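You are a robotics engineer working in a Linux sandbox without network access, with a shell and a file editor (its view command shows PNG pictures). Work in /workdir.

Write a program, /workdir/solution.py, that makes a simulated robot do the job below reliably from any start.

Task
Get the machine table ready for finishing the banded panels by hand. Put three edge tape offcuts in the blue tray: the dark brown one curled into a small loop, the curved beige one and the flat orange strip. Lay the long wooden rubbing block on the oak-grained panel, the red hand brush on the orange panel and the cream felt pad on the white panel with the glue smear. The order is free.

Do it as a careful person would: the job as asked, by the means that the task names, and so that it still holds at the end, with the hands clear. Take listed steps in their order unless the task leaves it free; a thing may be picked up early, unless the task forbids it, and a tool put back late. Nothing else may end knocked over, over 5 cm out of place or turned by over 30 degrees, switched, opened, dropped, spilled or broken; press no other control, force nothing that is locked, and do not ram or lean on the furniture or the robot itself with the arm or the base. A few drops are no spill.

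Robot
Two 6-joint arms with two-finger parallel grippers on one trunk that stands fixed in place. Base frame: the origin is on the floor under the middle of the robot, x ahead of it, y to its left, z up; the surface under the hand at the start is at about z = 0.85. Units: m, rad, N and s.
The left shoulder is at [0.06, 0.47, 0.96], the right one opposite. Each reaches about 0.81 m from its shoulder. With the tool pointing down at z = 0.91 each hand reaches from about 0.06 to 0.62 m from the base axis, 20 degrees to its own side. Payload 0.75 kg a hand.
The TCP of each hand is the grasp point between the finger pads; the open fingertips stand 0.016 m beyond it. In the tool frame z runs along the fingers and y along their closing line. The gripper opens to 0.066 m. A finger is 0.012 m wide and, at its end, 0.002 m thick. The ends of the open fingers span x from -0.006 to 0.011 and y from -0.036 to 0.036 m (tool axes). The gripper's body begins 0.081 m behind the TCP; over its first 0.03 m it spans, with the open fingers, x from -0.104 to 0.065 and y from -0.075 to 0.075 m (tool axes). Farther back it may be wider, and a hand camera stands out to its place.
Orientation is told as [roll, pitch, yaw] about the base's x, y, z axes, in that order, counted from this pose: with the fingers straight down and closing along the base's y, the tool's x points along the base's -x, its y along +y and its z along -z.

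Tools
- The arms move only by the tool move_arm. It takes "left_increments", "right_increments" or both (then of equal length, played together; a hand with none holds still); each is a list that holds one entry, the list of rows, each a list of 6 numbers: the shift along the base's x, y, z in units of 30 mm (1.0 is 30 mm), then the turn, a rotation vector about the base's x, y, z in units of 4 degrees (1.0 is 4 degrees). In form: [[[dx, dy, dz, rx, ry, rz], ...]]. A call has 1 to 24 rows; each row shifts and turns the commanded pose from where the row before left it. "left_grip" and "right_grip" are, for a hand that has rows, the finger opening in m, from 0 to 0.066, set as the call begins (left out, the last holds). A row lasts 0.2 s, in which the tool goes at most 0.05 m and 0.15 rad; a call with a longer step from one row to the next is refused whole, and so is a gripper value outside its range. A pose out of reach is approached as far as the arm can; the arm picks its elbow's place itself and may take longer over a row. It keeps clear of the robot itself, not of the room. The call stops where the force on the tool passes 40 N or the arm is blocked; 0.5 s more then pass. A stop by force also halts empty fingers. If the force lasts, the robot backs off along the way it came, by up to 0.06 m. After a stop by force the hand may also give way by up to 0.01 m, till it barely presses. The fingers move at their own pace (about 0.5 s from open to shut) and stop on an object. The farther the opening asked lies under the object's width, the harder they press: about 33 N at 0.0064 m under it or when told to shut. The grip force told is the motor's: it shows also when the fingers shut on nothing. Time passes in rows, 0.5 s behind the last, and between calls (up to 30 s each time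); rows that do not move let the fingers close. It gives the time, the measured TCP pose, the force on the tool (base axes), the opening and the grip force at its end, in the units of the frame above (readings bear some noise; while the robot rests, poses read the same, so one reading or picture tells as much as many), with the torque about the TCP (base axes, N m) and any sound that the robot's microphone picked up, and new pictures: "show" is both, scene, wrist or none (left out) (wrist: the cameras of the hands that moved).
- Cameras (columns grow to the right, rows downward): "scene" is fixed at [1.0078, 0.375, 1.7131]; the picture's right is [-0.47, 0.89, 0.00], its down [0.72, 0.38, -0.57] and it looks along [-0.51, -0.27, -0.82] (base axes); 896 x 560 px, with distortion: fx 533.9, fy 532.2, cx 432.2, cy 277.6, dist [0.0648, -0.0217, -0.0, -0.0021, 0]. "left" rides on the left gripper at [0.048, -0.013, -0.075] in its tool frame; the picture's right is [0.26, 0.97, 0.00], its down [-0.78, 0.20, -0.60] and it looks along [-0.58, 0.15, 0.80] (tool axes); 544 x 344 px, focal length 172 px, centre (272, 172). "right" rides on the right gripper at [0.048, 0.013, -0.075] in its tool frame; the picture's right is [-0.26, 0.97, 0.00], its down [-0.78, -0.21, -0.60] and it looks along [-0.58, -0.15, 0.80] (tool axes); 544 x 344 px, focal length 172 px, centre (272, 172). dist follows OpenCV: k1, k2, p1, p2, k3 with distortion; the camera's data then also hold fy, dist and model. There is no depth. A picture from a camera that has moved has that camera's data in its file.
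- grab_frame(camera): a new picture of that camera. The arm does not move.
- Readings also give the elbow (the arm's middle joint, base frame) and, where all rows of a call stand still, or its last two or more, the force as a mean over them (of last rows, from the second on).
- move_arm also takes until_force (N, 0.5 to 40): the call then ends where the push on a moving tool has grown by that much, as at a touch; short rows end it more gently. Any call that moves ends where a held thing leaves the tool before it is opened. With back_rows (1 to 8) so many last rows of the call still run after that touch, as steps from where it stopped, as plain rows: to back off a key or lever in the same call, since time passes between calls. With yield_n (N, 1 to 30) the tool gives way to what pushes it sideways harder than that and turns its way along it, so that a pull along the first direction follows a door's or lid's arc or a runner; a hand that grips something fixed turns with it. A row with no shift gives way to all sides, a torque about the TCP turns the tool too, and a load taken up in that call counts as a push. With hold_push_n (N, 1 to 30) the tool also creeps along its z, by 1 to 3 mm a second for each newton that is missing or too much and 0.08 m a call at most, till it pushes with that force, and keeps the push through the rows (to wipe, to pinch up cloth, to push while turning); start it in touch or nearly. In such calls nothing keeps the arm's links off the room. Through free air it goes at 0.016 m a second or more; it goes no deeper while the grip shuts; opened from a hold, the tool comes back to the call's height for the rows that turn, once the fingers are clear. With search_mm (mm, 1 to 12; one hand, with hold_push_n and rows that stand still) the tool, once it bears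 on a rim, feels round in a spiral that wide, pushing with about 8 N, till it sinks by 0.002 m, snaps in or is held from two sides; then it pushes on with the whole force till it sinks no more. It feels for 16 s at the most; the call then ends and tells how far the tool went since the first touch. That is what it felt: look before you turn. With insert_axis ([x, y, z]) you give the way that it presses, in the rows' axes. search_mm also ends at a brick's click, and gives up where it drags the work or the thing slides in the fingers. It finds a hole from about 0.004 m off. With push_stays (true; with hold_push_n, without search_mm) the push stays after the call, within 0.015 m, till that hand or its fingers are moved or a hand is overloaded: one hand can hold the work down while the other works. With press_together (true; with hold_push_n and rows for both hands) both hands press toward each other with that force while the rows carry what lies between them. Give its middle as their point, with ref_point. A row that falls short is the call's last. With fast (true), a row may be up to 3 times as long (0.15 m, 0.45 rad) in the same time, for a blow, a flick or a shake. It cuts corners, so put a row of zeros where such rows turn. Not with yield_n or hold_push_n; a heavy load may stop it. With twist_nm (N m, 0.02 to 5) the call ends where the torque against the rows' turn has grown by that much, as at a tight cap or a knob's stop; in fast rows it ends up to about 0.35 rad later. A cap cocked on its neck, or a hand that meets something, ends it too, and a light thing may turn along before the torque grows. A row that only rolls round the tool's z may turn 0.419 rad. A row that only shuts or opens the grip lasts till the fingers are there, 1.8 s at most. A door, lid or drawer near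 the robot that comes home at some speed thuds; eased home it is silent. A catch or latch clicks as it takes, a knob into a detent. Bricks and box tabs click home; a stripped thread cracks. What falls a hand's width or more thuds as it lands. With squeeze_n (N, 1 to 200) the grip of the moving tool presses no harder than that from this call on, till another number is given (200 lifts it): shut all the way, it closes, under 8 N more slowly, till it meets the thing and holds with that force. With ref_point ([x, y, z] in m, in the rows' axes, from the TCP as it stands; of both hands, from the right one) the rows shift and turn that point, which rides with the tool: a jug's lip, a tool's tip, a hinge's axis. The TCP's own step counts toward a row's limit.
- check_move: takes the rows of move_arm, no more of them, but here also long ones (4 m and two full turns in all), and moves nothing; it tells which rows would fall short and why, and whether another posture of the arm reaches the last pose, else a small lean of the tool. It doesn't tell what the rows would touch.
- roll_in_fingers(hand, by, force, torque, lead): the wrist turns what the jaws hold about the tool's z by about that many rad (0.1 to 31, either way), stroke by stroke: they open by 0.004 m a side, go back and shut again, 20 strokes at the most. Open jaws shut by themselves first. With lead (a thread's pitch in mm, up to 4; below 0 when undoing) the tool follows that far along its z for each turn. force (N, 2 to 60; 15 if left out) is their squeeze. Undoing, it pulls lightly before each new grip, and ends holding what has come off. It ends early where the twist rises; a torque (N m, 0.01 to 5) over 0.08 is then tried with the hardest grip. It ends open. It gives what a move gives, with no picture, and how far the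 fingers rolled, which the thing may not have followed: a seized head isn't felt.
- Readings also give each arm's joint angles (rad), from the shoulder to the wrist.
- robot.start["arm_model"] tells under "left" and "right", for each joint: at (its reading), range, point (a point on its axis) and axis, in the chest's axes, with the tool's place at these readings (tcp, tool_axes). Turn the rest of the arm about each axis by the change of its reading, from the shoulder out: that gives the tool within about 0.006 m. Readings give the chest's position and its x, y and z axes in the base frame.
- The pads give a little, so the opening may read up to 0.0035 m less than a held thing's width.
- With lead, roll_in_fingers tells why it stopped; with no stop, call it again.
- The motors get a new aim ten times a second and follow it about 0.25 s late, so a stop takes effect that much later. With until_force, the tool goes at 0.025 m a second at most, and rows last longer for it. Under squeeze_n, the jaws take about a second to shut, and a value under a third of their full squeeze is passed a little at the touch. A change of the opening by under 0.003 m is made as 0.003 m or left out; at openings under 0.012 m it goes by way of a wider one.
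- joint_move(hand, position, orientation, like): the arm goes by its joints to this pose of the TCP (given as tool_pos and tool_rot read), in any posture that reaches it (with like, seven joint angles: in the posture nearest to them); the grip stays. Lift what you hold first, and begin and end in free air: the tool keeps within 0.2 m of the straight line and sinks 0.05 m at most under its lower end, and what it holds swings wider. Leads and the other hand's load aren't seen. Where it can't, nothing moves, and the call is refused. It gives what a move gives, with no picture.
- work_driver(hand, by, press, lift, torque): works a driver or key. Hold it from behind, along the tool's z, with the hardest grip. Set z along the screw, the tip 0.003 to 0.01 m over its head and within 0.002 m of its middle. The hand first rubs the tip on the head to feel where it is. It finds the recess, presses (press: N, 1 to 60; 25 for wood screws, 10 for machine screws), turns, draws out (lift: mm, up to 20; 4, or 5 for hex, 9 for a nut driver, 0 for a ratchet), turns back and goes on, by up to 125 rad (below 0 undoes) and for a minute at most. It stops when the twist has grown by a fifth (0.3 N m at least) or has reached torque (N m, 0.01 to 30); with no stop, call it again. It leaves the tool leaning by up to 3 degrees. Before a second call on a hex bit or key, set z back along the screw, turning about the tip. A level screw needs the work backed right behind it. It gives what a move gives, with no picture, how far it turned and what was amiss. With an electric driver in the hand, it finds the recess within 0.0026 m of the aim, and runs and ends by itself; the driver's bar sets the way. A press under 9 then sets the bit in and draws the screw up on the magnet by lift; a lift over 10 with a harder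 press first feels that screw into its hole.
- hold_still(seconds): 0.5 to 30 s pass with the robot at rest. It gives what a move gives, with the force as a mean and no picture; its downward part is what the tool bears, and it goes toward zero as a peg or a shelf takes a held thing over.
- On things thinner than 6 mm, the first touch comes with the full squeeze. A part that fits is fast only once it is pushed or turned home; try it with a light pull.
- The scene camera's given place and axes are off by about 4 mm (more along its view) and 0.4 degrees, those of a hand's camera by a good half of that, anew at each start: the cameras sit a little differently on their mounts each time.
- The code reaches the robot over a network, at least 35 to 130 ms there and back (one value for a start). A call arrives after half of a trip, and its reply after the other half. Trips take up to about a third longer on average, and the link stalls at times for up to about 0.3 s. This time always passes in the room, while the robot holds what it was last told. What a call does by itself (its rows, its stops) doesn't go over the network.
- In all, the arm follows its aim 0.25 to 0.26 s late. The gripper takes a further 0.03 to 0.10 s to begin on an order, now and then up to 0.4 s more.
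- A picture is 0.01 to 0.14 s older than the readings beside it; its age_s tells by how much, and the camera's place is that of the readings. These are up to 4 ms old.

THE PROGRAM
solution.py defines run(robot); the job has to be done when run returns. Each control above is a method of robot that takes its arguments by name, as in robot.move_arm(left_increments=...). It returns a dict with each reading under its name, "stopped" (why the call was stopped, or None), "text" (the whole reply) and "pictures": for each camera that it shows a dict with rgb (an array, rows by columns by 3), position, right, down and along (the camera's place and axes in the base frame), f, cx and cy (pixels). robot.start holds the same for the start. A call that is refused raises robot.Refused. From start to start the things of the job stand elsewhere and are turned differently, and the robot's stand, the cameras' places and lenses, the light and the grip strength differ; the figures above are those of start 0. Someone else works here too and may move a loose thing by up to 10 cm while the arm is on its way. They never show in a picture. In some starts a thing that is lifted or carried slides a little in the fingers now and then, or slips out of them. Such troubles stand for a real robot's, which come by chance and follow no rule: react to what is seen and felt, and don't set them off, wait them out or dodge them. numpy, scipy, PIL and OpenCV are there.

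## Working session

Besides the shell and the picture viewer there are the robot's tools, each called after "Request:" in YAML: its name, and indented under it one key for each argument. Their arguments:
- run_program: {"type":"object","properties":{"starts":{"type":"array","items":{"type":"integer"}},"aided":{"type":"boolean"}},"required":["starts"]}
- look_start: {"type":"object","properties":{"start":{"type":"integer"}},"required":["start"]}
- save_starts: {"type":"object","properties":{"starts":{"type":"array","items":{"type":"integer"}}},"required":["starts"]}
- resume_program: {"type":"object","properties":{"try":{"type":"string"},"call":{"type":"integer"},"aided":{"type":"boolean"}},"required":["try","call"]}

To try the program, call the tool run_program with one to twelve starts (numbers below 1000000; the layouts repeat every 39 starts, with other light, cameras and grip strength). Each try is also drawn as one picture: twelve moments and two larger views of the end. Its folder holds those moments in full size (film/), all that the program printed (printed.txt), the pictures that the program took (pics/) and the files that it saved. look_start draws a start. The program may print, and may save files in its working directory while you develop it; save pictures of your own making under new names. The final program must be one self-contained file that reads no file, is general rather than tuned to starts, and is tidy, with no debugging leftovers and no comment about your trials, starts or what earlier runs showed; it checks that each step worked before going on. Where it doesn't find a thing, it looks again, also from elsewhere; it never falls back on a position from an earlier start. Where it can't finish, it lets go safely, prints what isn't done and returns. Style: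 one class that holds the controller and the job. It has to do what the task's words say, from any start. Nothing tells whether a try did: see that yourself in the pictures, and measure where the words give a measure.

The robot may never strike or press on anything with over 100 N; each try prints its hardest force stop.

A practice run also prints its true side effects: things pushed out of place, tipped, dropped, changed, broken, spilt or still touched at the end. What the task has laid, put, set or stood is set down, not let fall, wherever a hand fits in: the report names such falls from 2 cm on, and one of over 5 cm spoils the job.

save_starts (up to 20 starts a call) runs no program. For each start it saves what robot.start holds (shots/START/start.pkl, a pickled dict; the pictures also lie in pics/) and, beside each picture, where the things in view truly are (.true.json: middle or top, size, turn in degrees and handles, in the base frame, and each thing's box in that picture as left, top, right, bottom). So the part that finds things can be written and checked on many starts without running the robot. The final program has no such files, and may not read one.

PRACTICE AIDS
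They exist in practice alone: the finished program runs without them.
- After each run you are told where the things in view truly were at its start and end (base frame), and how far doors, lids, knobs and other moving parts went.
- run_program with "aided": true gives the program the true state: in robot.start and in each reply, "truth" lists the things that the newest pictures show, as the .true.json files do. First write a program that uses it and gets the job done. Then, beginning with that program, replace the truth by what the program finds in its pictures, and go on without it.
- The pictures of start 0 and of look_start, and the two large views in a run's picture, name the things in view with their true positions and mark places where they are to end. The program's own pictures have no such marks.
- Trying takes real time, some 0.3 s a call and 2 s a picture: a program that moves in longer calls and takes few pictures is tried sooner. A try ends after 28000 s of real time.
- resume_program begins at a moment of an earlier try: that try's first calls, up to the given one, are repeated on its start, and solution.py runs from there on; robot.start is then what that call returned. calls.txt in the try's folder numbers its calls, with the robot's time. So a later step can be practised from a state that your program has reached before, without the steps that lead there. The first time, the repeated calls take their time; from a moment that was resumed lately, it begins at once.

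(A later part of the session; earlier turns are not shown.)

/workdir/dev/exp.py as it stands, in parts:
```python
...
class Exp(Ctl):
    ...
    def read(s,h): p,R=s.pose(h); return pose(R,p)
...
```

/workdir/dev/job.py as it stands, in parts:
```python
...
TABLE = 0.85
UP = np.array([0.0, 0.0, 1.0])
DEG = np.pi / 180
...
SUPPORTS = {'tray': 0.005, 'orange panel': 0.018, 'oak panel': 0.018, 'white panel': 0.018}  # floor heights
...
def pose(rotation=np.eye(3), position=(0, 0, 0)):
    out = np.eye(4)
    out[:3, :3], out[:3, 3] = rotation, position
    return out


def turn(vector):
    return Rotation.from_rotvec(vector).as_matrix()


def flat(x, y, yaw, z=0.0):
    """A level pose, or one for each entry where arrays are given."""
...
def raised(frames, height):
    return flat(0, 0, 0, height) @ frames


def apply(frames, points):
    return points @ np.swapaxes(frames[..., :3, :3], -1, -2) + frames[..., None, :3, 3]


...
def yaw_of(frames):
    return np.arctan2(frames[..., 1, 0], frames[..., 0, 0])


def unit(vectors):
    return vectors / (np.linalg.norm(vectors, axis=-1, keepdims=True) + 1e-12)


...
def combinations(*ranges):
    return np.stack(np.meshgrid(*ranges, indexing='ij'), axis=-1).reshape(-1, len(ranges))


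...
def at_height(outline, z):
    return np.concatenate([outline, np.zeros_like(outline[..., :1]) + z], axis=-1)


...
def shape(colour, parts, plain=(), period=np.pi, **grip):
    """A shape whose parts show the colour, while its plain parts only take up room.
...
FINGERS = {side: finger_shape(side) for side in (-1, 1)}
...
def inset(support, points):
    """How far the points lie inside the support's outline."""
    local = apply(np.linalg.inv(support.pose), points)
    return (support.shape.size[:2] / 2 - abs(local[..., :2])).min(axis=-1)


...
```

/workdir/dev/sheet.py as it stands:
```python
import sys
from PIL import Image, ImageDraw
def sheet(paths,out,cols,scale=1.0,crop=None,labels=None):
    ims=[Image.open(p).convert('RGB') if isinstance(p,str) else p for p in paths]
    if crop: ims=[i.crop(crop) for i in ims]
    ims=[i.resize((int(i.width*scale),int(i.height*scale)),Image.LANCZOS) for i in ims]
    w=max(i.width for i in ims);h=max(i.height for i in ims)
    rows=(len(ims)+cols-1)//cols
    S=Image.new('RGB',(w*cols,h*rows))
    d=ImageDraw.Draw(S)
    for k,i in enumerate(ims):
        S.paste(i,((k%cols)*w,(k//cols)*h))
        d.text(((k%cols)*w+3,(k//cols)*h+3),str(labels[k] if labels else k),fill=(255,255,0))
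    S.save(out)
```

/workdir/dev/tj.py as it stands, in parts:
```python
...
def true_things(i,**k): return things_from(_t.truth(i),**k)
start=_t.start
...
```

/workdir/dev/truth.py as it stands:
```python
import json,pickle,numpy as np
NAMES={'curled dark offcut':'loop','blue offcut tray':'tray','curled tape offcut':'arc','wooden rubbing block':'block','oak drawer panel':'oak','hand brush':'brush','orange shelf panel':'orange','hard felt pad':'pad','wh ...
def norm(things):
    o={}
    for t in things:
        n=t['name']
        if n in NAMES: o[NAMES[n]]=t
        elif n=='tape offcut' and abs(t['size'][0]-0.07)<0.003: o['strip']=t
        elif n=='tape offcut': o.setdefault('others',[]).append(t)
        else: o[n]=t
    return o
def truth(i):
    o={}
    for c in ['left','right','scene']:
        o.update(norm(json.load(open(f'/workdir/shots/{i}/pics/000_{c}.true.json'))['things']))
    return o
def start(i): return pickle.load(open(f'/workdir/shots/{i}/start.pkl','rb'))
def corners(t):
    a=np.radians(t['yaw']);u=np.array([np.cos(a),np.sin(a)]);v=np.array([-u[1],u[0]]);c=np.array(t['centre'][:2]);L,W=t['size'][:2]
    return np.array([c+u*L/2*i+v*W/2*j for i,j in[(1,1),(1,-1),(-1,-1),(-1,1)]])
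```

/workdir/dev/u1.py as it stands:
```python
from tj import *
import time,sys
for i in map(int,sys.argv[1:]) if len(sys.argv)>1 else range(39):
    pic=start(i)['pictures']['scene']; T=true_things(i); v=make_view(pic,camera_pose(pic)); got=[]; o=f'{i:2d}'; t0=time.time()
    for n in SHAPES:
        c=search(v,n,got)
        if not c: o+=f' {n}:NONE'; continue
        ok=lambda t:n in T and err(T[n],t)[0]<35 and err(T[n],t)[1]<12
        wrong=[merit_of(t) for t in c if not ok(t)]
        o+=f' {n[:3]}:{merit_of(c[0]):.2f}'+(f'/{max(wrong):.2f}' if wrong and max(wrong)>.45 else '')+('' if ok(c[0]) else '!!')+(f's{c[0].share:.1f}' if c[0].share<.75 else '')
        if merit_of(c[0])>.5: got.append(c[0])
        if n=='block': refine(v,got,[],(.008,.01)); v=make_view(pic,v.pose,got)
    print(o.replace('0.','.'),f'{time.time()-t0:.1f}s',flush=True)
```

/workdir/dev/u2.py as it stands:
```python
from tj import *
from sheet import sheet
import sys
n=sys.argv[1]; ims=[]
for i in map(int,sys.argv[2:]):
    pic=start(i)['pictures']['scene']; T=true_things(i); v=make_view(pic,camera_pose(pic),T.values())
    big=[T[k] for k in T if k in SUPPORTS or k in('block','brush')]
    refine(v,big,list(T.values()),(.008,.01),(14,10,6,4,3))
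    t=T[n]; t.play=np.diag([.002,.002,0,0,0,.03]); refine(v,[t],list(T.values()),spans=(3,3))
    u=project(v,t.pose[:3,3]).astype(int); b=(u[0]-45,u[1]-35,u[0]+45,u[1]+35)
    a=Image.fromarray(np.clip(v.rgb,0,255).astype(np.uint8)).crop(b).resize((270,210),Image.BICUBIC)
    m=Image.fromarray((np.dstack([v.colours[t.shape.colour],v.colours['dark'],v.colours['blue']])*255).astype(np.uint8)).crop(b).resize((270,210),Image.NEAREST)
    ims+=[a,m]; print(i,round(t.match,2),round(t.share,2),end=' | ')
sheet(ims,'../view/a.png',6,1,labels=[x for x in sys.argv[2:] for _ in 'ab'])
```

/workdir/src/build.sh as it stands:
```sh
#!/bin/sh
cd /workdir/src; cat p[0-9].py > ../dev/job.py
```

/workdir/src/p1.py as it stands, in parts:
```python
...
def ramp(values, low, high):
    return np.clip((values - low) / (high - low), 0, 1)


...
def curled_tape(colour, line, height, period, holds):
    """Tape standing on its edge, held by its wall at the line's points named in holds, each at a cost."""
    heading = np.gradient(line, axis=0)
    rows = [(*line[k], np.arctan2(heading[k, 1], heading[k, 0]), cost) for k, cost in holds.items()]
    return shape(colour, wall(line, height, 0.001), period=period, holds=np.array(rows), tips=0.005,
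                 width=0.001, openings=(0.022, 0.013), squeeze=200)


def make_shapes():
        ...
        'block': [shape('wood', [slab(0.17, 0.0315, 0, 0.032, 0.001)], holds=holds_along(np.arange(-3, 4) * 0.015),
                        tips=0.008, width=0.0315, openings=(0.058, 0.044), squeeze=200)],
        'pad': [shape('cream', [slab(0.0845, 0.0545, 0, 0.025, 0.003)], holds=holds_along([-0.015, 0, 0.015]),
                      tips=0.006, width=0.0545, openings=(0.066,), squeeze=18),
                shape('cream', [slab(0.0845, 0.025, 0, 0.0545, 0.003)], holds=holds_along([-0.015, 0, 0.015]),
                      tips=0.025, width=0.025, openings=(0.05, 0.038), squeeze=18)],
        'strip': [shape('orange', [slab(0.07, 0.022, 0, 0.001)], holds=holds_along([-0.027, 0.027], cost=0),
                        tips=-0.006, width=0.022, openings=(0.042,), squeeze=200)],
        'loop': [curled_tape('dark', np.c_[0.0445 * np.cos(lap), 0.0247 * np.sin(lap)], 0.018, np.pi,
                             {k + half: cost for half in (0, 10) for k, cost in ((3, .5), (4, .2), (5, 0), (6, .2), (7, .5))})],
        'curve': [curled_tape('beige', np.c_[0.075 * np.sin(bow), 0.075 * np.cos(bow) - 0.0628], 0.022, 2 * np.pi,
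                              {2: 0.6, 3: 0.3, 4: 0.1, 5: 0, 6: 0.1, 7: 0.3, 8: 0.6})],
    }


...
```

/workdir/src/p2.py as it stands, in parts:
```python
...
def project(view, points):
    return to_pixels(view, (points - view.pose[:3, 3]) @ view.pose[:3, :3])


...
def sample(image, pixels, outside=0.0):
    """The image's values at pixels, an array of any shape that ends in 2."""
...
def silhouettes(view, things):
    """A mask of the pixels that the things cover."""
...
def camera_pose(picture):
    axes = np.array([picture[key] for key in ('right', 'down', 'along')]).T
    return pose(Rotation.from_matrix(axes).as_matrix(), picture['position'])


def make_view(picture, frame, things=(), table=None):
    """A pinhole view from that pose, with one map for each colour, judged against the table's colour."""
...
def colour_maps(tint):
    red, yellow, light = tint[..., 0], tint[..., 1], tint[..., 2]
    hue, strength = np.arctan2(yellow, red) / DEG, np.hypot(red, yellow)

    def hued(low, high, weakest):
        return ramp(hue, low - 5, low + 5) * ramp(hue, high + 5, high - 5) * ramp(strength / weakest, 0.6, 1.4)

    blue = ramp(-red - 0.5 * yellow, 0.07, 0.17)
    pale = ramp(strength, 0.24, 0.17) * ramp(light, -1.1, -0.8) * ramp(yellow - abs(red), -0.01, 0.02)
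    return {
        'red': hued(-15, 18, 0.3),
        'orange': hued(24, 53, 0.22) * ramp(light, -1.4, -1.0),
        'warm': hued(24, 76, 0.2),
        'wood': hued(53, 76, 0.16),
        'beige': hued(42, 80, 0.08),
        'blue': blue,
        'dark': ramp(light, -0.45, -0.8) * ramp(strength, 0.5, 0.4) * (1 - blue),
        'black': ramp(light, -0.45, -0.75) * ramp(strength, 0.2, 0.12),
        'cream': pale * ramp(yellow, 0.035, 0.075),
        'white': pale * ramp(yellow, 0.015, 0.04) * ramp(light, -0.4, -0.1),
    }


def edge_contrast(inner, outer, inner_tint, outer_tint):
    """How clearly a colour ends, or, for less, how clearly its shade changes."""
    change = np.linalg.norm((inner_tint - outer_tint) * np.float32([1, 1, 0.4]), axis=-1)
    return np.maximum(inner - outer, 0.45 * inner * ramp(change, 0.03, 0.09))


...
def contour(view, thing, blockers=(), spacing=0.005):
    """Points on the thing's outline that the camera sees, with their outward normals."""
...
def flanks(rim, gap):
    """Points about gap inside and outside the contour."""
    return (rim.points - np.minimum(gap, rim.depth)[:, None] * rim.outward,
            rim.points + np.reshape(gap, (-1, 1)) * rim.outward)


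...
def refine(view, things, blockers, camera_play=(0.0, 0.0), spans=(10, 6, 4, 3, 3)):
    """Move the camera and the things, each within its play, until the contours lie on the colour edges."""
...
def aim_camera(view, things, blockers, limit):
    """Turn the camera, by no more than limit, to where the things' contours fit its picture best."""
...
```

```bash
cd /workdir/dev; export OMP_NUM_THREADS=1 OPENBLAS_NUM_THREADS=1; (python3 u1.py $(seq 0 19) > /tmp/a.txt 2>&1 &  python3 u1.py $(seq 20 38) > /tmp/b.txt 2>&1; wait); cat /tmp/a.txt /tmp/b.txt
```

```text
 0 tra:.93/.50 ora:.92/.56 oak:.98 whi:.83 bru:.98/.57 blo:.89/.49 pad:.81/.55 str:1.00/.49 loo:.83/.49 cur:.94/.76 4.7s
 1 tra:.99 ora:.92 oak:.97 whi:.90 bru:.96/.56 blo:.99/.52 pad:.95/.55 str:1.00/.45s.7 loo:.86/.51 cur:.88/.55 4.3s
 2 tra:.97 ora:.88 oak:.99 whi:.84 bru:.99/.74 blo:1.00/.58 pad:.99/.58 str:.96 loo:.87 cur:.78/.75 4.3s
 3 tra:.84/.51 ora:.91/.61 oak:.95/.49 whi:.82/.47 bru:.95/.61 blo:.94/.62 pad:.84/.55 str:1.00 loo:.89 cur:.97/.63 3.2s
 4 tra:.88 ora:.92/.48 oak:.93 whi:.99 bru:.92/.58 blo:1.00/.63 pad:.93/.53 str:.96/.47 loo:.86/.51 cur:.51/.51!! 4.5s
 5 tra:.96 ora:.82/.47 oak:.95 whi:.76/.50 bru:.89/.64 blo:.93/.53 pad:.72/.64 str:.99 loo:.89 cur:.92 4.3s
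 6 tra:.85/.48 ora:.90 oak:.91/.46 whi:.87/.49 bru:.97/.54 blo:1.00/.57 pad:.87/.66 str:.99 loo:.46/.46!! cur:.95/.74 4.2s
 7 tra:.89/.51 ora:.89 oak:.99/.49 whi:.98 bru:.97/.54 blo:1.00/.69 pad:.87/.52 str:1.00 loo:.88/.53 cur:.99/.71 3.6s
 8 tra:.93/.49 ora:.92 oak:.98 whi:.99 bru:.98/.60 blo:1.00/.58 pad:.75/.66 str:1.00/.59 loo:.85/.52 cur:.98/.60 3.9s
 9 tra:.79 ora:.85/.50 oak:.97 whi:.89/.47 bru:.89/.53 blo:.98/.51 pad:.87/.59 str:.99/.47 loo:.84 cur:.77/.52 5.3s
10 tra:.75 ora:.80/.50 oak:.76 whi:.73 bru:.85/.69 blo:.96/.62 pad:.94/.53 str:1.00 loo:.86 cur:.95/.86 5.2s
11 tra:.92/.53 ora:.85 oak:.96 whi:.87 bru:.94/.62 blo:.96/.54 pad:.97/.63 str:1.00/.53 loo:.95/.46 cur:.99/.70 5.4s
12 tra:.90/.51 ora:.91 oak:.91 whi:.99 bru:.98/.68 blo:1.00/.52 pad:.95/.51 str:1.00 loo:.87 cur:.89 4.9s
13 tra:.80 ora:.93/.46 oak:.84 whi:.99/.61 bru:.99/.59 blo:.99/.61 pad:.85/.70 str:1.00/.54 loo:.81/.54 cur:.89/.57 3.3s
14 tra:.96 ora:.94 oak:.97 whi:.97/.45 bru:.99/.68 blo:1.00/.48 pad:.94/.55 str:1.00 loo:.89/.50 cur:.96/.70 4.2s
15 tra:1.00 ora:.94 oak:1.00 whi:.92/.65 bru:.98/.55 blo:.93/.53 pad:.84/.66 str:.97/.60 loo:.90/.48 cur:.94/.60 5.0s
16 tra:.72 ora:.78 oak:.78 whi:.87 bru:.93/.66 blo:.99/.50 pad:.95/.55 str:.96 loo:.83 cur:.91/.56 4.5s
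17 tra:.98/.50 ora:.90 oak:.99 whi:.99/.49 bru:.98/.55 blo:.99 pad:.86/.66 str:1.00/.50 loo:.88 cur:.87/.56 5.0s
18 tra:.84/.53 ora:.95/.50 oak:.83 whi:.96/.59s.7 bru:.93/.63 blo:.98/.50 pad:.88 str:1.00/.67 loo:.88/.52 cur:.52/.52!! 4.3s
19 tra:.85/.51 ora:.85/.55 oak:.99 whi:.91 bru:.91/.68 blo:.99/.48 pad:.96/.54 str:1.00/.51 loo:.94/.56 cur:.92/.47 4.6s
20 tra:.83 ora:.89 oak:.94 whi:.68 bru:.80/.69 blo:1.00/.51 pad:.86/.55 str:.93 loo:.83/.55 cur:.94/.60 4.1s
21 tra:.98/.52 ora:.92 oak:.98 whi:.89 bru:.95/.66 blo:1.00 pad:.88/.61 str:1.00 loo:.85/.68 cur:.91/.61 4.6s
22 tra:.80 ora:.94 oak:.88 whi:.89/.52 bru:.98/.60 blo:1.00/.60 pad:.94/.62 str:1.00/.60 loo:.95/.47 cur:.94/.60 3.8s
23 tra:.88/.48 ora:.87/.51 oak:.96 whi:.99 bru:.92/.53 blo:.99 pad:.79/.50 str:1.00 loo:.83 cur:.51/.51!! 4.4s
24 tra:.82 ora:.84 oak:.96 whi:.80 bru:.96/.57 blo:1.00/.47 pad:.77/.66 str:.45/.45!! loo:.87 cur:.94/.52 4.5s
25 tra:.89 ora:.85 oak:.96 whi:.94 bru:.68/.49 blo:.93/.57 pad:.83/.55 str:.94 loo:.84/.54 cur:.88/.54 4.6s
26 tra:.80/.55 ora:.71 oak:.90 whi:.85 bru:.93/.66 blo:.96/.54 pad:.94/.55 str:1.00/.60 loo:.79/.63 cur:.95/.54 4.3s
27 tra:.82/.58 ora:.79 oak:.98 whi:.94/.46 bru:.95/.59 blo:.96/.55 pad:.57/.56 str:1.00/.45 loo:.46/.46!! cur:.93/.58 4.4s
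28 tra:.96/.53 ora:.87/.48 oak:.91 whi:.86 bru:.93/.54 blo:.99 pad:.92/.64 str:1.00 loo:.92/.49 cur:.79/.55 5.6s
29 tra:.98/.49 ora:.94 oak:.99 whi:.96/.49 bru:.98/.60 blo:1.00/.50 pad:.99/.61 str:.99 loo:.80 cur:.91/.50 4.6s
30 tra:.93 ora:.92 oak:.99 whi:.80/.51 bru:.90/.53 blo:.92/.71 pad:.87/.59 str:.89 loo:.92/.52 cur:.87/.56 4.1s
31 tra:.92/.52 ora:.92 oak:.96 whi:.91 bru:.96/.54 blo:1.00/.57 pad:.90 str:1.00 loo:.84/.52 cur:.87/.53 5.9s
32 tra:.88 ora:.80 oak:.96 whi:.97/.50 bru:.95/.60 blo:.96/.52 pad:.92/.47 str:.98 loo:.86/.45 cur:.95/.69 5.2s
33 tra:.95 ora:.94 oak:.96 whi:.80 bru:.95/.61 blo:1.00/.51 pad:.80/.54 str:.99/.45 loo:.90/.48 cur:.96/.58 5.2s
34 tra:.83 ora:.81/.51 oak:.95 whi:.92 bru:.98/.64 blo:1.00/.46 pad:.65/.51 str:1.00 loo:.96/.54 cur:.91/.78 5.1s
35 tra:.78/.47 ora:.90 oak:.78/.50 whi:.98/.54 bru:.97/.53 blo:.98/.62 pad:.92/.55 str:1.00/.50 loo:.84 cur:.97/.72 4.0s
36 tra:.84 ora:.86 oak:.93 whi:.81 bru:.91/.56 blo:.99/.54 pad:.97/.56 str:.98 loo:.92/.45 cur:.67/.59 5.4s
37 tra:.79 ora:.87 oak:1.00 whi:.98 bru:.98/.56 blo:.95/.45 pad:.90/.54 str:.99/.51 loo:.90 cur:.96/.50 5.0s
38 tra:.87/.51 ora:.91/.56 oak:.80 whi:.99/.61 bru:.95/.66 blo:.97 pad:.92/.67 str:1.00/.58 loo:.93/.51 cur:.94/.74 4.8s
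```

```bash
cd /workdir/dev; python3 u2.py pad 5 8 23 24 27 34; cp ../view/a.png ../view/b.png; python3 u2.py loop 6 27 26; python3 -c "
from sheet import sheet
sheet(['../view/b.png','../view/a.png'],'../view/a.png',1)"
```

```text
5 0.74 1.0 | 8 0.74 0.95 | 23 0.79 1.0 | 24 0.76 1.0 | 27 0.59 0.95 | 34 0.6 1.0 | 6 0.73 1.0 | 27 0.69 0.85 | 26 0.8 1.0 | 
```

View /workdir/view/a.png

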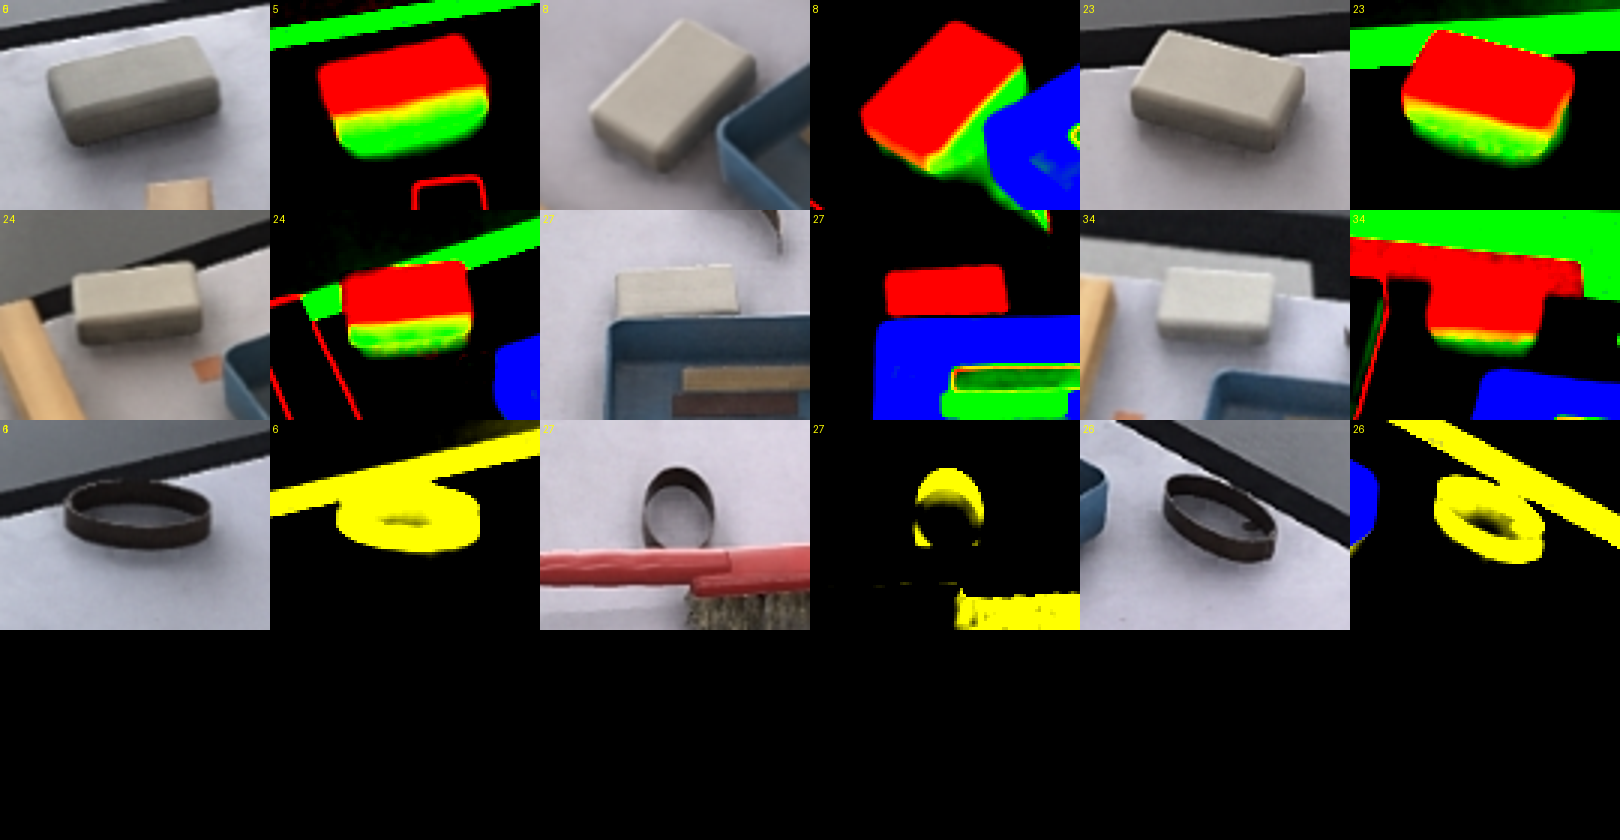

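```bash
cd /workdir/dev; cat > u3.py <<'EOF'
from tj import *
A={}
for i in range(39):
    pic=start(i)['pictures']['scene']; T=true_things(i); v=make_view(pic,camera_pose(pic),T.values())
    big=[T[k] for k in T if k in SUPPORTS or k in('block','brush')]
    refine(v,big,list(T.values()),(.008,.01),(14,10,6,4,3))
    for n in('loop','pad','curve','white panel'):
        if n not in T: continue
        t=T[n]; t.play=np.diag([.002,.002,0,0,0,.03]); refine(v,[t],list(T.values()),spans=(3,3))
        rim=contour(v,t,list(T.values())); k=rim.weight>.9
        a,b=flanks(rim,np.full(len(rim.points),.0045))
        ti,to=(sample(v.tint,project(v,p[k])) for p in(a,b))
        low=rim.points[k][:,2]<TABLE+.004 if n!='white panel' else rim.outward[k][:,2]<0
        if low.sum()>2:
            A.setdefault(n+' foot in',[]).append(np.median(ti[low],0)); A.setdefault(n+' foot out',[]).append(np.median(to[low],0))
        if (~low).sum()>2:
            A.setdefault(n+' top in',[]).append(np.median(ti[~low],0)); A.setdefault(n+' top out',[]).append(np.median(to[~low],0))
np.set_printoptions(precision=2)
for n,a in A.items(): print(f'{n:22s}',*np.percentile(a,[3,25,50,75,97],axis=0).T)
EOF
python3 u3.py
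```

```text
loop foot in           [0.11 0.13 0.13 0.15 0.17] [0.04 0.07 0.09 0.1  0.12] [-1.79 -1.67 -1.62 -1.55 -1.44]
loop foot out          [-0.01  0.01  0.01  0.02  0.04] [-0.01 -0.    0.01  0.02  0.04] [-0.72 -0.57 -0.5  -0.45 -0.32]
loop top in            [0.11 0.12 0.14 0.15 0.19] [0.05 0.07 0.09 0.1  0.12] [-1.74 -1.61 -1.56 -1.5  -1.41]
loop top out           [-0.02 -0.01 -0.    0.    0.01] [-0.    0.    0.01  0.01  0.02] [-0.67 -0.11 -0.05  0.03  0.12]
pad foot in            [-0.    0.01  0.02  0.03  0.05] [0.07 0.08 0.09 0.11 0.13] [-1.06 -0.83 -0.76 -0.67 -0.22]
pad foot out           [-0.01 -0.   -0.    0.01  0.02] [-0.01  0.01  0.01  0.02  0.04] [-0.73 -0.56 -0.47 -0.35 -0.15]
pad top in             [-0.01 -0.    0.    0.    0.01] [0.08 0.09 0.1  0.1  0.11] [0.02 0.05 0.07 0.09 0.12]
pad top out            [-0.02 -0.02 -0.01 -0.    0.01] [-0.    0.01  0.01  0.02  0.05] [-1.32 -0.26 -0.05  0.03  0.11]
curve foot in          [0.09 0.11 0.12 0.14 0.17] [0.1  0.18 0.21 0.24 0.27] [-1.36 -1.29 -1.18 -1.04 -0.76]
curve foot out         [-0.02 -0.01 -0.01  0.    0.02] [-0.01  0.    0.01  0.02  0.04] [-0.71 -0.52 -0.42 -0.28 -0.14]
curve top in           [0.01 0.11 0.13 0.14 0.16] [0.04 0.18 0.22 0.24 0.27] [-1.22 -1.16 -1.08 -0.97 -0.74]
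curve top out          [-0.02 -0.01 -0.01 -0.    0.01] [-0.    0.01  0.01  0.02  0.04] [-1.76 -0.08  0.02  0.07  0.14]
white panel foot in    [-0.02 -0.01 -0.01 -0.01 -0.  ] [0.06 0.07 0.07 0.07 0.08] [0.12 0.15 0.17 0.18 0.23]
white panel foot out   [-0.02  0.    0.01  0.01  0.02] [0.   0.05 0.06 0.06 0.07] [-0.83 -0.65 -0.52 -0.42 -0.27]
white panel top in     [-0.02 -0.01 -0.01 -0.01 -0.  ] [0.06 0.06 0.07 0.07 0.08] [0.13 0.16 0.17 0.2  0.23]
white panel top out    [-0.02 -0.01 -0.01  0.    0.01] [0.   0.01 0.02 0.07 0.09] [-0.35 -0.28 -0.17 -0.08  0.  ]
```

```bash
cd /workdir/src && python3 - <<'EOF'
s=open('p2.py').read()
a=s.index("    pale = ramp(strength"); b=s.index("def edge_contrast")
s=s[:a]+'''    pale = ramp(strength, 0.24, 0.17) * ramp(light, -1.5, -1.2) * ramp(yellow - abs(red), -0.01, 0.02)
    brown = ramp(red, 0.03, 0.08) * ramp(light, -0.5, -0.9) * ramp(yellow - red, 0.07, 0.02)
    return {
        'red': hued(-15, 18, 0.3),
        'orange': hued(24, 53, 0.22) * ramp(light, -1.4, -1.0),
        'warm': hued(24, 76, 0.2),
        'wood': hued(53, 76, 0.16),
        'beige': hued(42, 80, 0.08),
        'blue': blue,
        'brown': np.maximum(brown, 0.6 * ramp(light, -0.8, -1.2) * (1 - blue)) * ramp(strength, 0.45, 0.35),
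        'black': ramp(light, -0.45, -0.75) * ramp(strength, 0.2, 0.12),
        'cream': pale * ramp(yellow - 0.25 * np.maximum(light, 0), 0.035, 0.065),
        'white': pale * ramp(yellow, 0.015, 0.04) * ramp(light, -0.25, 0.0),
    }


'''+s[b:]
open('p2.py','w').write(s)
s=open('p1.py').read()
s=s.replace("curled_tape('dark'","curled_tape('brown'")
open('p1.py','w').write(s)
EOF
./build.sh; cd ../dev; export OMP_NUM_THREADS=1 OPENBLAS_NUM_THREADS=1; (python3 u1.py $(seq 0 19) > /tmp/a.txt 2>&1 &  python3 u1.py $(seq 20 38) > /tmp/b.txt 2>&1; wait); cat /tmp/a.txt /tmp/b.txt | awk '{print $1,$5,$8,$10,$11}' | paste - - 
```

```text
0 whi:.98 pad:.84/.55 loo:.84/.48 cur:.94/.76	1 whi:.97 pad:.96/.52 loo:.90/.53 cur:.88/.54
2 whi:.98/.51 pad:.99/.59 loo:.98 cur:.78/.72	3 whi:.84 pad:.87/.56 loo:.98 cur:.97/.63
4 whi:1.00 pad:.96/.50 loo:.86/.48 cur:.51/.51!!	5 whi:.77/.49 pad:.98/.53 loo:.98 cur:.92
6 whi:.88/.50 pad:.94/.61 loo:.90 cur:.95/.74	7 whi:.99/.45 pad:.85/.63 loo:.94 cur:.99/.71
8 whi:.99 pad:.86/.67 loo:.90 cur:.98/.61	9 whi:.95/.53 pad:.94/.53 loo:.92 cur:.77/.57
10 whi:.82 pad:.99/.51 loo:.92 cur:.95/.86	11 whi:.99/.47 pad:.94/.64 loo:.96 cur:.99/.70
12 whi:.99 pad:.97/.53 loo:.87 cur:.89	13 whi:1.00/.61 pad:.99/.67 loo:.76 cur:.89/.56
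14 whi:1.00 pad:.93/.54 loo:.95 cur:.96/.70	15 whi:.98/.65 pad:.88/.66 loo:.88 cur:.94/.58
16 whi:.98 pad:.95/.56 loo:1.00 cur:.91/.56	17 whi:1.00/.49 pad:.86/.70 loo:.89 cur:.87/.55
18 whi:.96/.60s.7 pad:.93/.61 loo:.98 cur:.52/.52!!	19 whi:.98/.50 pad:.97/.52 loo:.98 cur:.92/.47
20 whi:.87 pad:.94/.54 loo:.97 cur:.94/.60	21 whi:.96 pad:.85/.60 loo:.82/.46 cur:.91/.61
22 whi:.94/.52 pad:.97/.56 loo:.96 cur:.94/.60	23 whi:1.00 pad:.95/.55 loo:.93 cur:.50/.50!!
24 whi:.80 pad:.95/.61 loo:.88 cur:.94/.53	25 whi:1.00 pad:.86/.56 loo:.95 cur:.88/.54
26 whi:.89/.45 pad:.97 loo:.93/.49 cur:.95/.55	27 whi:1.00/.51 pad:.57/.52 loo:.69 cur:.93/.58
28 whi:.99 pad:.93/.60 loo:.91 cur:.79/.60	29 whi:1.00/.52 pad:.99/.60 loo:.78 cur:.91/.50
30 whi:.80/.51 pad:.93/.60 loo:1.00 cur:.87/.57	31 whi:.91 pad:.93/.52 loo:.90/.48 cur:.87/.54
32 whi:.99/.50 pad:.94/.47 loo:.93 cur:.95/.69	33 whi:.86 pad:.98/.53 loo:.89 cur:.96/.59
34 whi:1.00 pad:.63/.56 loo:.94 cur:.91/.72	35 whi:.98/.47 pad:.90/.58 loo:.97 cur:.97/.72
36 whi:.89/.50 pad:.97/.52 loo:.92 cur:.67/.58	37 whi:.98 pad:.91/.56 loo:.95 cur:.96/.50
38 whi:1.00/.61 pad:.90/.60 loo:.96 cur:.94/.74	
```

```bash
cd /workdir/dev; python3 -c "
from truth import *
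m=start(0)['arm_model']['left']
print({k:(v if k!='joints' else None) for k,v in m.items()} if isinstance(m,dict) else m)
for j in (m['joints'] if isinstance(m,dict) and 'joints' in m else []): print(j)
"
```

```text
{'at': [1.05139, 0.26913, 0.0, 1.14563, -0.00017, 1.74079, 1.04964], 'range': [[-3.05433, 3.05433], [-1.81514, 1.22173], [0.0, 0.0], [0.03491, 3.10669], [-3.05433, 3.05433], [-1.8326, 2.19911], [-3.05433, 3.05433]], 'point': [[0.06, 0.47, -0.048], [0.06, 0.47, 0.0], [0.06, 0.47, 0.0], [0.1281, 0.3509, 0.2734], [0.2262, 0.1794, 0.3045], [0.2752, 0.0937, 0.32], [0.2745, 0.0949, 0.2153]], 'axis': [[0.0, 0.0, -1.0], [0.8681, 0.4964, 0.0], [0.0, 0.0, 0.0], [0.8681, 0.4964, 0.0], [-0.4904, 0.8575, -0.1555], [0.8681, 0.4965, 0.0001], [0.0068, -0.012, 0.9999]], 'slides': [False, False, False, False, False, False, False], 'tcp': [0.2739, 0.0961, 0.1203], 'tool_axes': [[-1.0, 0.0008, 0.006], [0.0009, 0.9999, 0.012], [-0.006, 0.012, -0.9999]]}
```

```bash
cd /workdir/src && cat > p3.py <<'EOF'
# ---------------------------------------------------------------- the arms

SHOULDERS = {'left': np.array([0.06, 0.47, 0.96]), 'right': np.array([0.06, -0.47, 0.96])}
UPPER_ARM, FOREARM, HAND = 0.3059, 0.2999, 0.1997
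LONGEST_SPAN = 0.597  # shoulder to wrist; a straighter arm reads wild forces
STICTION = np.array([0.005, 0.017, 0.012, 0.005, 0.007, 0.004])  # rad that each joint trails its aim
DOWN = np.diag([-1.0, 1.0, -1.0])
FINGERTIP = np.array([0.0033, 0.0, 0.016])


def joints_for(hand, frames):
    """Waist, shoulder, elbow, forearm roll, wrist bend and wrist roll, and the span from shoulder to wrist."""
    along, closing = frames[..., :3, 2], frames[..., :3, 1]
    x, y, z = np.moveaxis(frames[..., :3, 3] - HAND * along - SHOULDERS[hand], -1, 0)
    waist, radius = np.arctan2(y, x), np.hypot(x, y)
    span = np.hypot(radius, z)
    usable = np.clip(span, 0.05, LONGEST_SPAN)
    lean = np.arctan2(radius, z) - np.arccos((UPPER_ARM ** 2 + usable ** 2 - FOREARM ** 2) / (2 * UPPER_ARM * usable))
    bend = np.arccos((usable ** 2 - UPPER_ARM ** 2 - FOREARM ** 2) / (2 * UPPER_ARM * FOREARM))
    level = np.sin(lean + bend)
    forearm = np.stack([level * np.cos(waist), level * np.sin(waist), np.cos(lean + bend)], axis=-1)
    elbow_axis = np.stack([-np.sin(waist), np.cos(waist), 0 * waist], axis=-1)
    wrist_axis = unit(np.cross(forearm, along))

    def angle(start, end, axis):
        return np.arctan2(np.sum(np.cross(start, end) * axis, axis=-1), np.sum(start * end, axis=-1))

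    return np.stack([waist, lean, bend, angle(elbow_axis, wrist_axis, forearm), angle(forearm, along, wrist_axis),
                     angle(wrist_axis, closing, along)], axis=-1), span


def frame_for(hand, joints):
    frame = pose(position=SHOULDERS[hand])
    for angle, axis, length in zip(joints, (2, 1, 1, 2, 1, 2), (0, UPPER_ARM, FOREARM, 0, HAND, 0)):
        frame = frame @ pose(turn(angle * np.eye(3)[axis])) @ pose(position=length * UP)
    return frame


def posture_cost(hand, frames):
    """How awkward the tool poses, and those a little above them, are for the arm; infinite if out of reach."""
    joints, span = joints_for(hand, raised(frames, 0.04))
    limits = ramp(span, 0.565, 0.592), ramp(joints[..., 2], 2.3, 2.6), ramp(abs(joints[..., 3]), 0.3, 1.5), \
        ramp(joints[..., 4], 2.0, 2.13), ramp(joints[..., 4], 0.5, 0.25), ramp(abs(joints[..., 5]), 2.3, 2.9)
    return np.where(np.max(limits, axis=0) < 1, 1.5 * np.sum(np.square(limits), axis=0), np.inf)


def tool_pose(x, y, z, yaw, tilt=0.0):
    """The tool with its fingertips at that point, closing across yaw and leaning toward it by tilt."""
    return flat(x, y, yaw, z + 0.008) @ pose(turn([0, -tilt, 0]) @ DOWN) @ pose(position=0.008 * UP - FINGERTIP)


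def finger_points(opening):
    """Points on both fingers, in the tool's axes."""
    tip, root = FINGERS[1].solids[0][:4], FINGERS[1].solids[1][4:]
    tip, root = (np.vstack([ring, (ring + np.roll(ring, 1, axis=0))[1::2] / 2]) for ring in (tip, root))
    points = np.vstack([tip + share * (root - tip) for share in np.linspace(0, 1, 7)]) + (0, opening / 2, 0)
    return np.vstack([points, points * (1, -1, 1)])


PALM_POINTS = np.vstack([combinations(np.linspace(-0.104, 0.065, 8), np.linspace(-0.075, 0.075, 7), [-0.081]),
                         combinations([-0.021, 0.032], [-0.06, -0.03, 0, 0.03, 0.06], [-0.06]),
                         combinations([-0.1, 0, 0.1], [-0.075, 0, 0.075], [-0.13]),
                         combinations([-0.05, 0.05], [-0.05, 0.05], [-HAND])])


def hand_points(opening):
    return np.vstack([finger_points(opening), PALM_POINTS])


def underside(form):
    """Points along the lower edges of the shape's parts."""
    points = []
    for solid in form.solids:
        ring = solid[ConvexHull(solid[:, :2]).vertices, :2]
        for start, end in zip(ring, np.roll(ring, -1, axis=0)):
            points.append(at_height(np.linspace(start, end, int(np.linalg.norm(end - start) / 0.015) + 2), solid[:, 2].min()))
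    points = np.vstack(points)
    return points[np.unique((points / 0.006).round(), axis=0, return_index=True)[1]]


# ---------------------------------------------------------------- free space

CELL = 0.003
GRID = combinations(np.arange(0.05, 0.95, CELL), np.arange(-0.75, 0.75, CELL)).reshape(300, 500, 2)


def cells(points):
    index = np.round((points[..., :2] - GRID[0, 0]) / CELL).astype(int)
    return np.clip(index[..., 0], 0, GRID.shape[0] - 1), np.clip(index[..., 1], 0, GRID.shape[1] - 1)


def height_map(things, clutter):
    heights = clutter.copy()
    for thing in things:
        for solid in thing.shape.solids:
            corners = apply(thing.pose, solid)
            mask = np.zeros(heights.shape, np.uint8)
            cv2.fillConvexPoly(mask, cv2.convexHull(np.int32(cells(corners)[::-1]).T.copy()), 1)
            heights = np.maximum(heights, mask * np.float32(corners[:, 2].max()))
    return heights


def distance_field(heights, floor):
    """A function that tells how far points are from whatever rises above the floor."""
    levels = np.arange(floor + 0.004, TABLE + 0.25, CELL)
    field = [np.full(heights.shape, 1.0, np.float32)]
    for level in levels:
        beside = cv2.distanceTransform(np.uint8(heights < level), cv2.DIST_L2, 5) * CELL - CELL / 2
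        field.append(np.minimum(beside, field[-1] + CELL))
    field = np.array(field[1:])
    return lambda points: field[(np.clip((points[..., 2] - levels[0]) / CELL, 0, len(levels) - 1).astype(int),) + cells(points)]


def crowding(distances, wanted):
    """The cost of the least of each row of distances being under the wanted one."""
    least = distances.min(axis=-1)
    return 3 * ramp(least, wanted, 0) ** 2 + 10 * np.mean(distances <= 0, axis=-1) ** 0.3


def clutter_heights(views, things, edge):
    """How high dark or gaudy things that are no part of the job may stand, as far as no view rules it out."""
    columns = at_height(GRID[::4, ::4], TABLE)
    points = columns + np.arange(0.0, 0.18, 0.01)[:, None, None, None] * UP
    filled, seen = np.ones(points.shape[:-1], bool), np.zeros(columns.shape[:-1], bool)
    for view in views:
        odd = (view.tint[..., 2] < -0.75) | (np.hypot(view.tint[..., 0], view.tint[..., 1]) > 0.3)
        odd = np.uint8(odd & (cv2.dilate(silhouettes(view, things), np.ones((9, 9))) == 0))
        odd = cv2.morphologyEx(cv2.morphologyEx(odd, cv2.MORPH_OPEN, np.ones((3, 3))), cv2.MORPH_CLOSE, np.ones((19, 19)))
        pixels = project(view, points)
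        shown = sample(view.clear, pixels) > 0.99
        filled &= ~shown | (sample(odd, pixels) > 0)
        seen |= shown[0]
    filled[1:] = np.logical_and.accumulate(filled[1:], axis=0)
    tops = 0.01 * filled[1:].sum(axis=0) * (filled[0] & seen & (inset(edge, columns) > 0.03))
    tops = cv2.morphologyEx(np.float32(tops), cv2.MORPH_OPEN, np.ones((2, 2)))
    return TABLE + cv2.resize(cv2.dilate(tops, np.ones((3, 3))), GRID.shape[1::-1], interpolation=cv2.INTER_NEAREST)


def find_edge(view):
    """The pose of the table's near edge: x points onto the table, y runs along the edge."""
    red, yellow, light = np.moveaxis(view.tint, -1, 0)
    bare = ramp(np.hypot(red, yellow), 0.06, 0.03) * ramp(light, -0.7, -0.2)
    xs, ys = np.arange(0.12, 0.4, 0.001), np.arange(-0.35, 0.35, 0.005)
    best = (-np.inf, None)
    for yaw in np.arange(-8, 8.1, 0.25) * DEG:
        points = apply(flat(0, 0, yaw, TABLE), at_height(combinations(xs, ys), 0))
        profile = sample(bare, project(view, points)).reshape(len(xs), len(ys)).mean(axis=1)
        rise = np.convolve(profile, [1, 1, 1, 1, 0, -1, -1, -1, -1], 'same') * ramp(xs, 0.0, 0.4) * (xs > xs[5])
        if rise.max() > best[0]:
            best = (rise.max(), flat(0, 0, yaw, TABLE) @ flat(xs[rise.argmax()], 0, 0))
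    return best[1]


EOF
sed -i 's/(inset(edge, columns) > 0.03)/(apply(np.linalg.inv(edge), columns)[..., 0] > 0.03)/' p3.py
./build.sh; cd ../dev; cat > u4.py <<'EOF'
from tj import *
import sys
from sheet import sheet
ims=[]
for i in range(39):
    s=start(i); pic=s['pictures']['scene']; T=true_things(i); v=make_view(pic,camera_pose(pic),T.values())
    big=[T[k] for k in T if k in SUPPORTS or k in('block','brush')]
    aim_camera(v,big,[],2*DEG)
    refine(v,big,list(T.values()),(.008,.01),(14,10,6,4,3))
    e=find_edge(v); dr=_d=None
    import truth; d=truth.truth(i).get('tool drawer')
    print(i,round(e[0,3],4),round(yaw_of(e)/DEG,2),d and round(e[0,3]-d['handles'][0][0],4),end=' | ')
    if str(i) in sys.argv[1:]:
        H=clutter_heights([v],list(T.values()),e); H2=height_map(T.values(),H)
        im=np.clip(sample(v.rgb,project(v,at_height(GRID,TABLE))),0,255).astype(np.uint8).copy()
        ims+=[Image.fromarray(im),Image.fromarray(np.uint8(np.clip((H2-TABLE)/.18,0,1)**.6*255))]
sheet(ims,'../view/a.png',4,.9)
EOF
python3 u4.py 0 5 13 23 14 36
```

```text
0 0.225 0.25 0.042 | 1 0.225 0.25 0.042 | 2 0.223 0.25 0.04 | 3 0.226 0.0 None | 4 0.223 0.0 0.04 | 5 0.225 0.0 0.042 | 6 0.225 0.0 0.042 | 7 0.225 0.0 0.042 | 8 0.225 0.0 0.042 | 9 0.224 0.0 None | 10 0.224 0.0 0.041 | 11 0.224 0.25 None | 12 0.225 0.25 0.042 | 13 0.224 0.0 0.041 | 14 0.225 0.0 None | 15 0.276 0.25 0.043 | 16 0.224 0.0 0.041 | 17 0.274 0.25 0.041 | 18 0.226 0.0 0.043 | 19 0.226 0.25 0.043 | 20 0.225 0.0 None | 21 0.224 0.25 0.041 | 22 0.281 -0.25 0.048 | 23 0.225 0.0 0.042 | 24 0.226 0.0 0.043 | 25 0.225 0.0 0.042 | 26 0.224 0.25 0.041 | 27 0.226 0.0 None | 28 0.225 0.25 0.042 | 29 0.223 0.0 None | 30 0.225 0.0 0.042 | 31 0.224 0.25 0.041 | 32 0.223 0.25 None | 33 0.225 0.0 0.042 | 34 0.275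 0.0 0.042 | 35 0.225 0.0 None | 36 0.224 0.25 None | 37 0.224 -0.25 None | 38 0.275 0.0 0.042 | 
```

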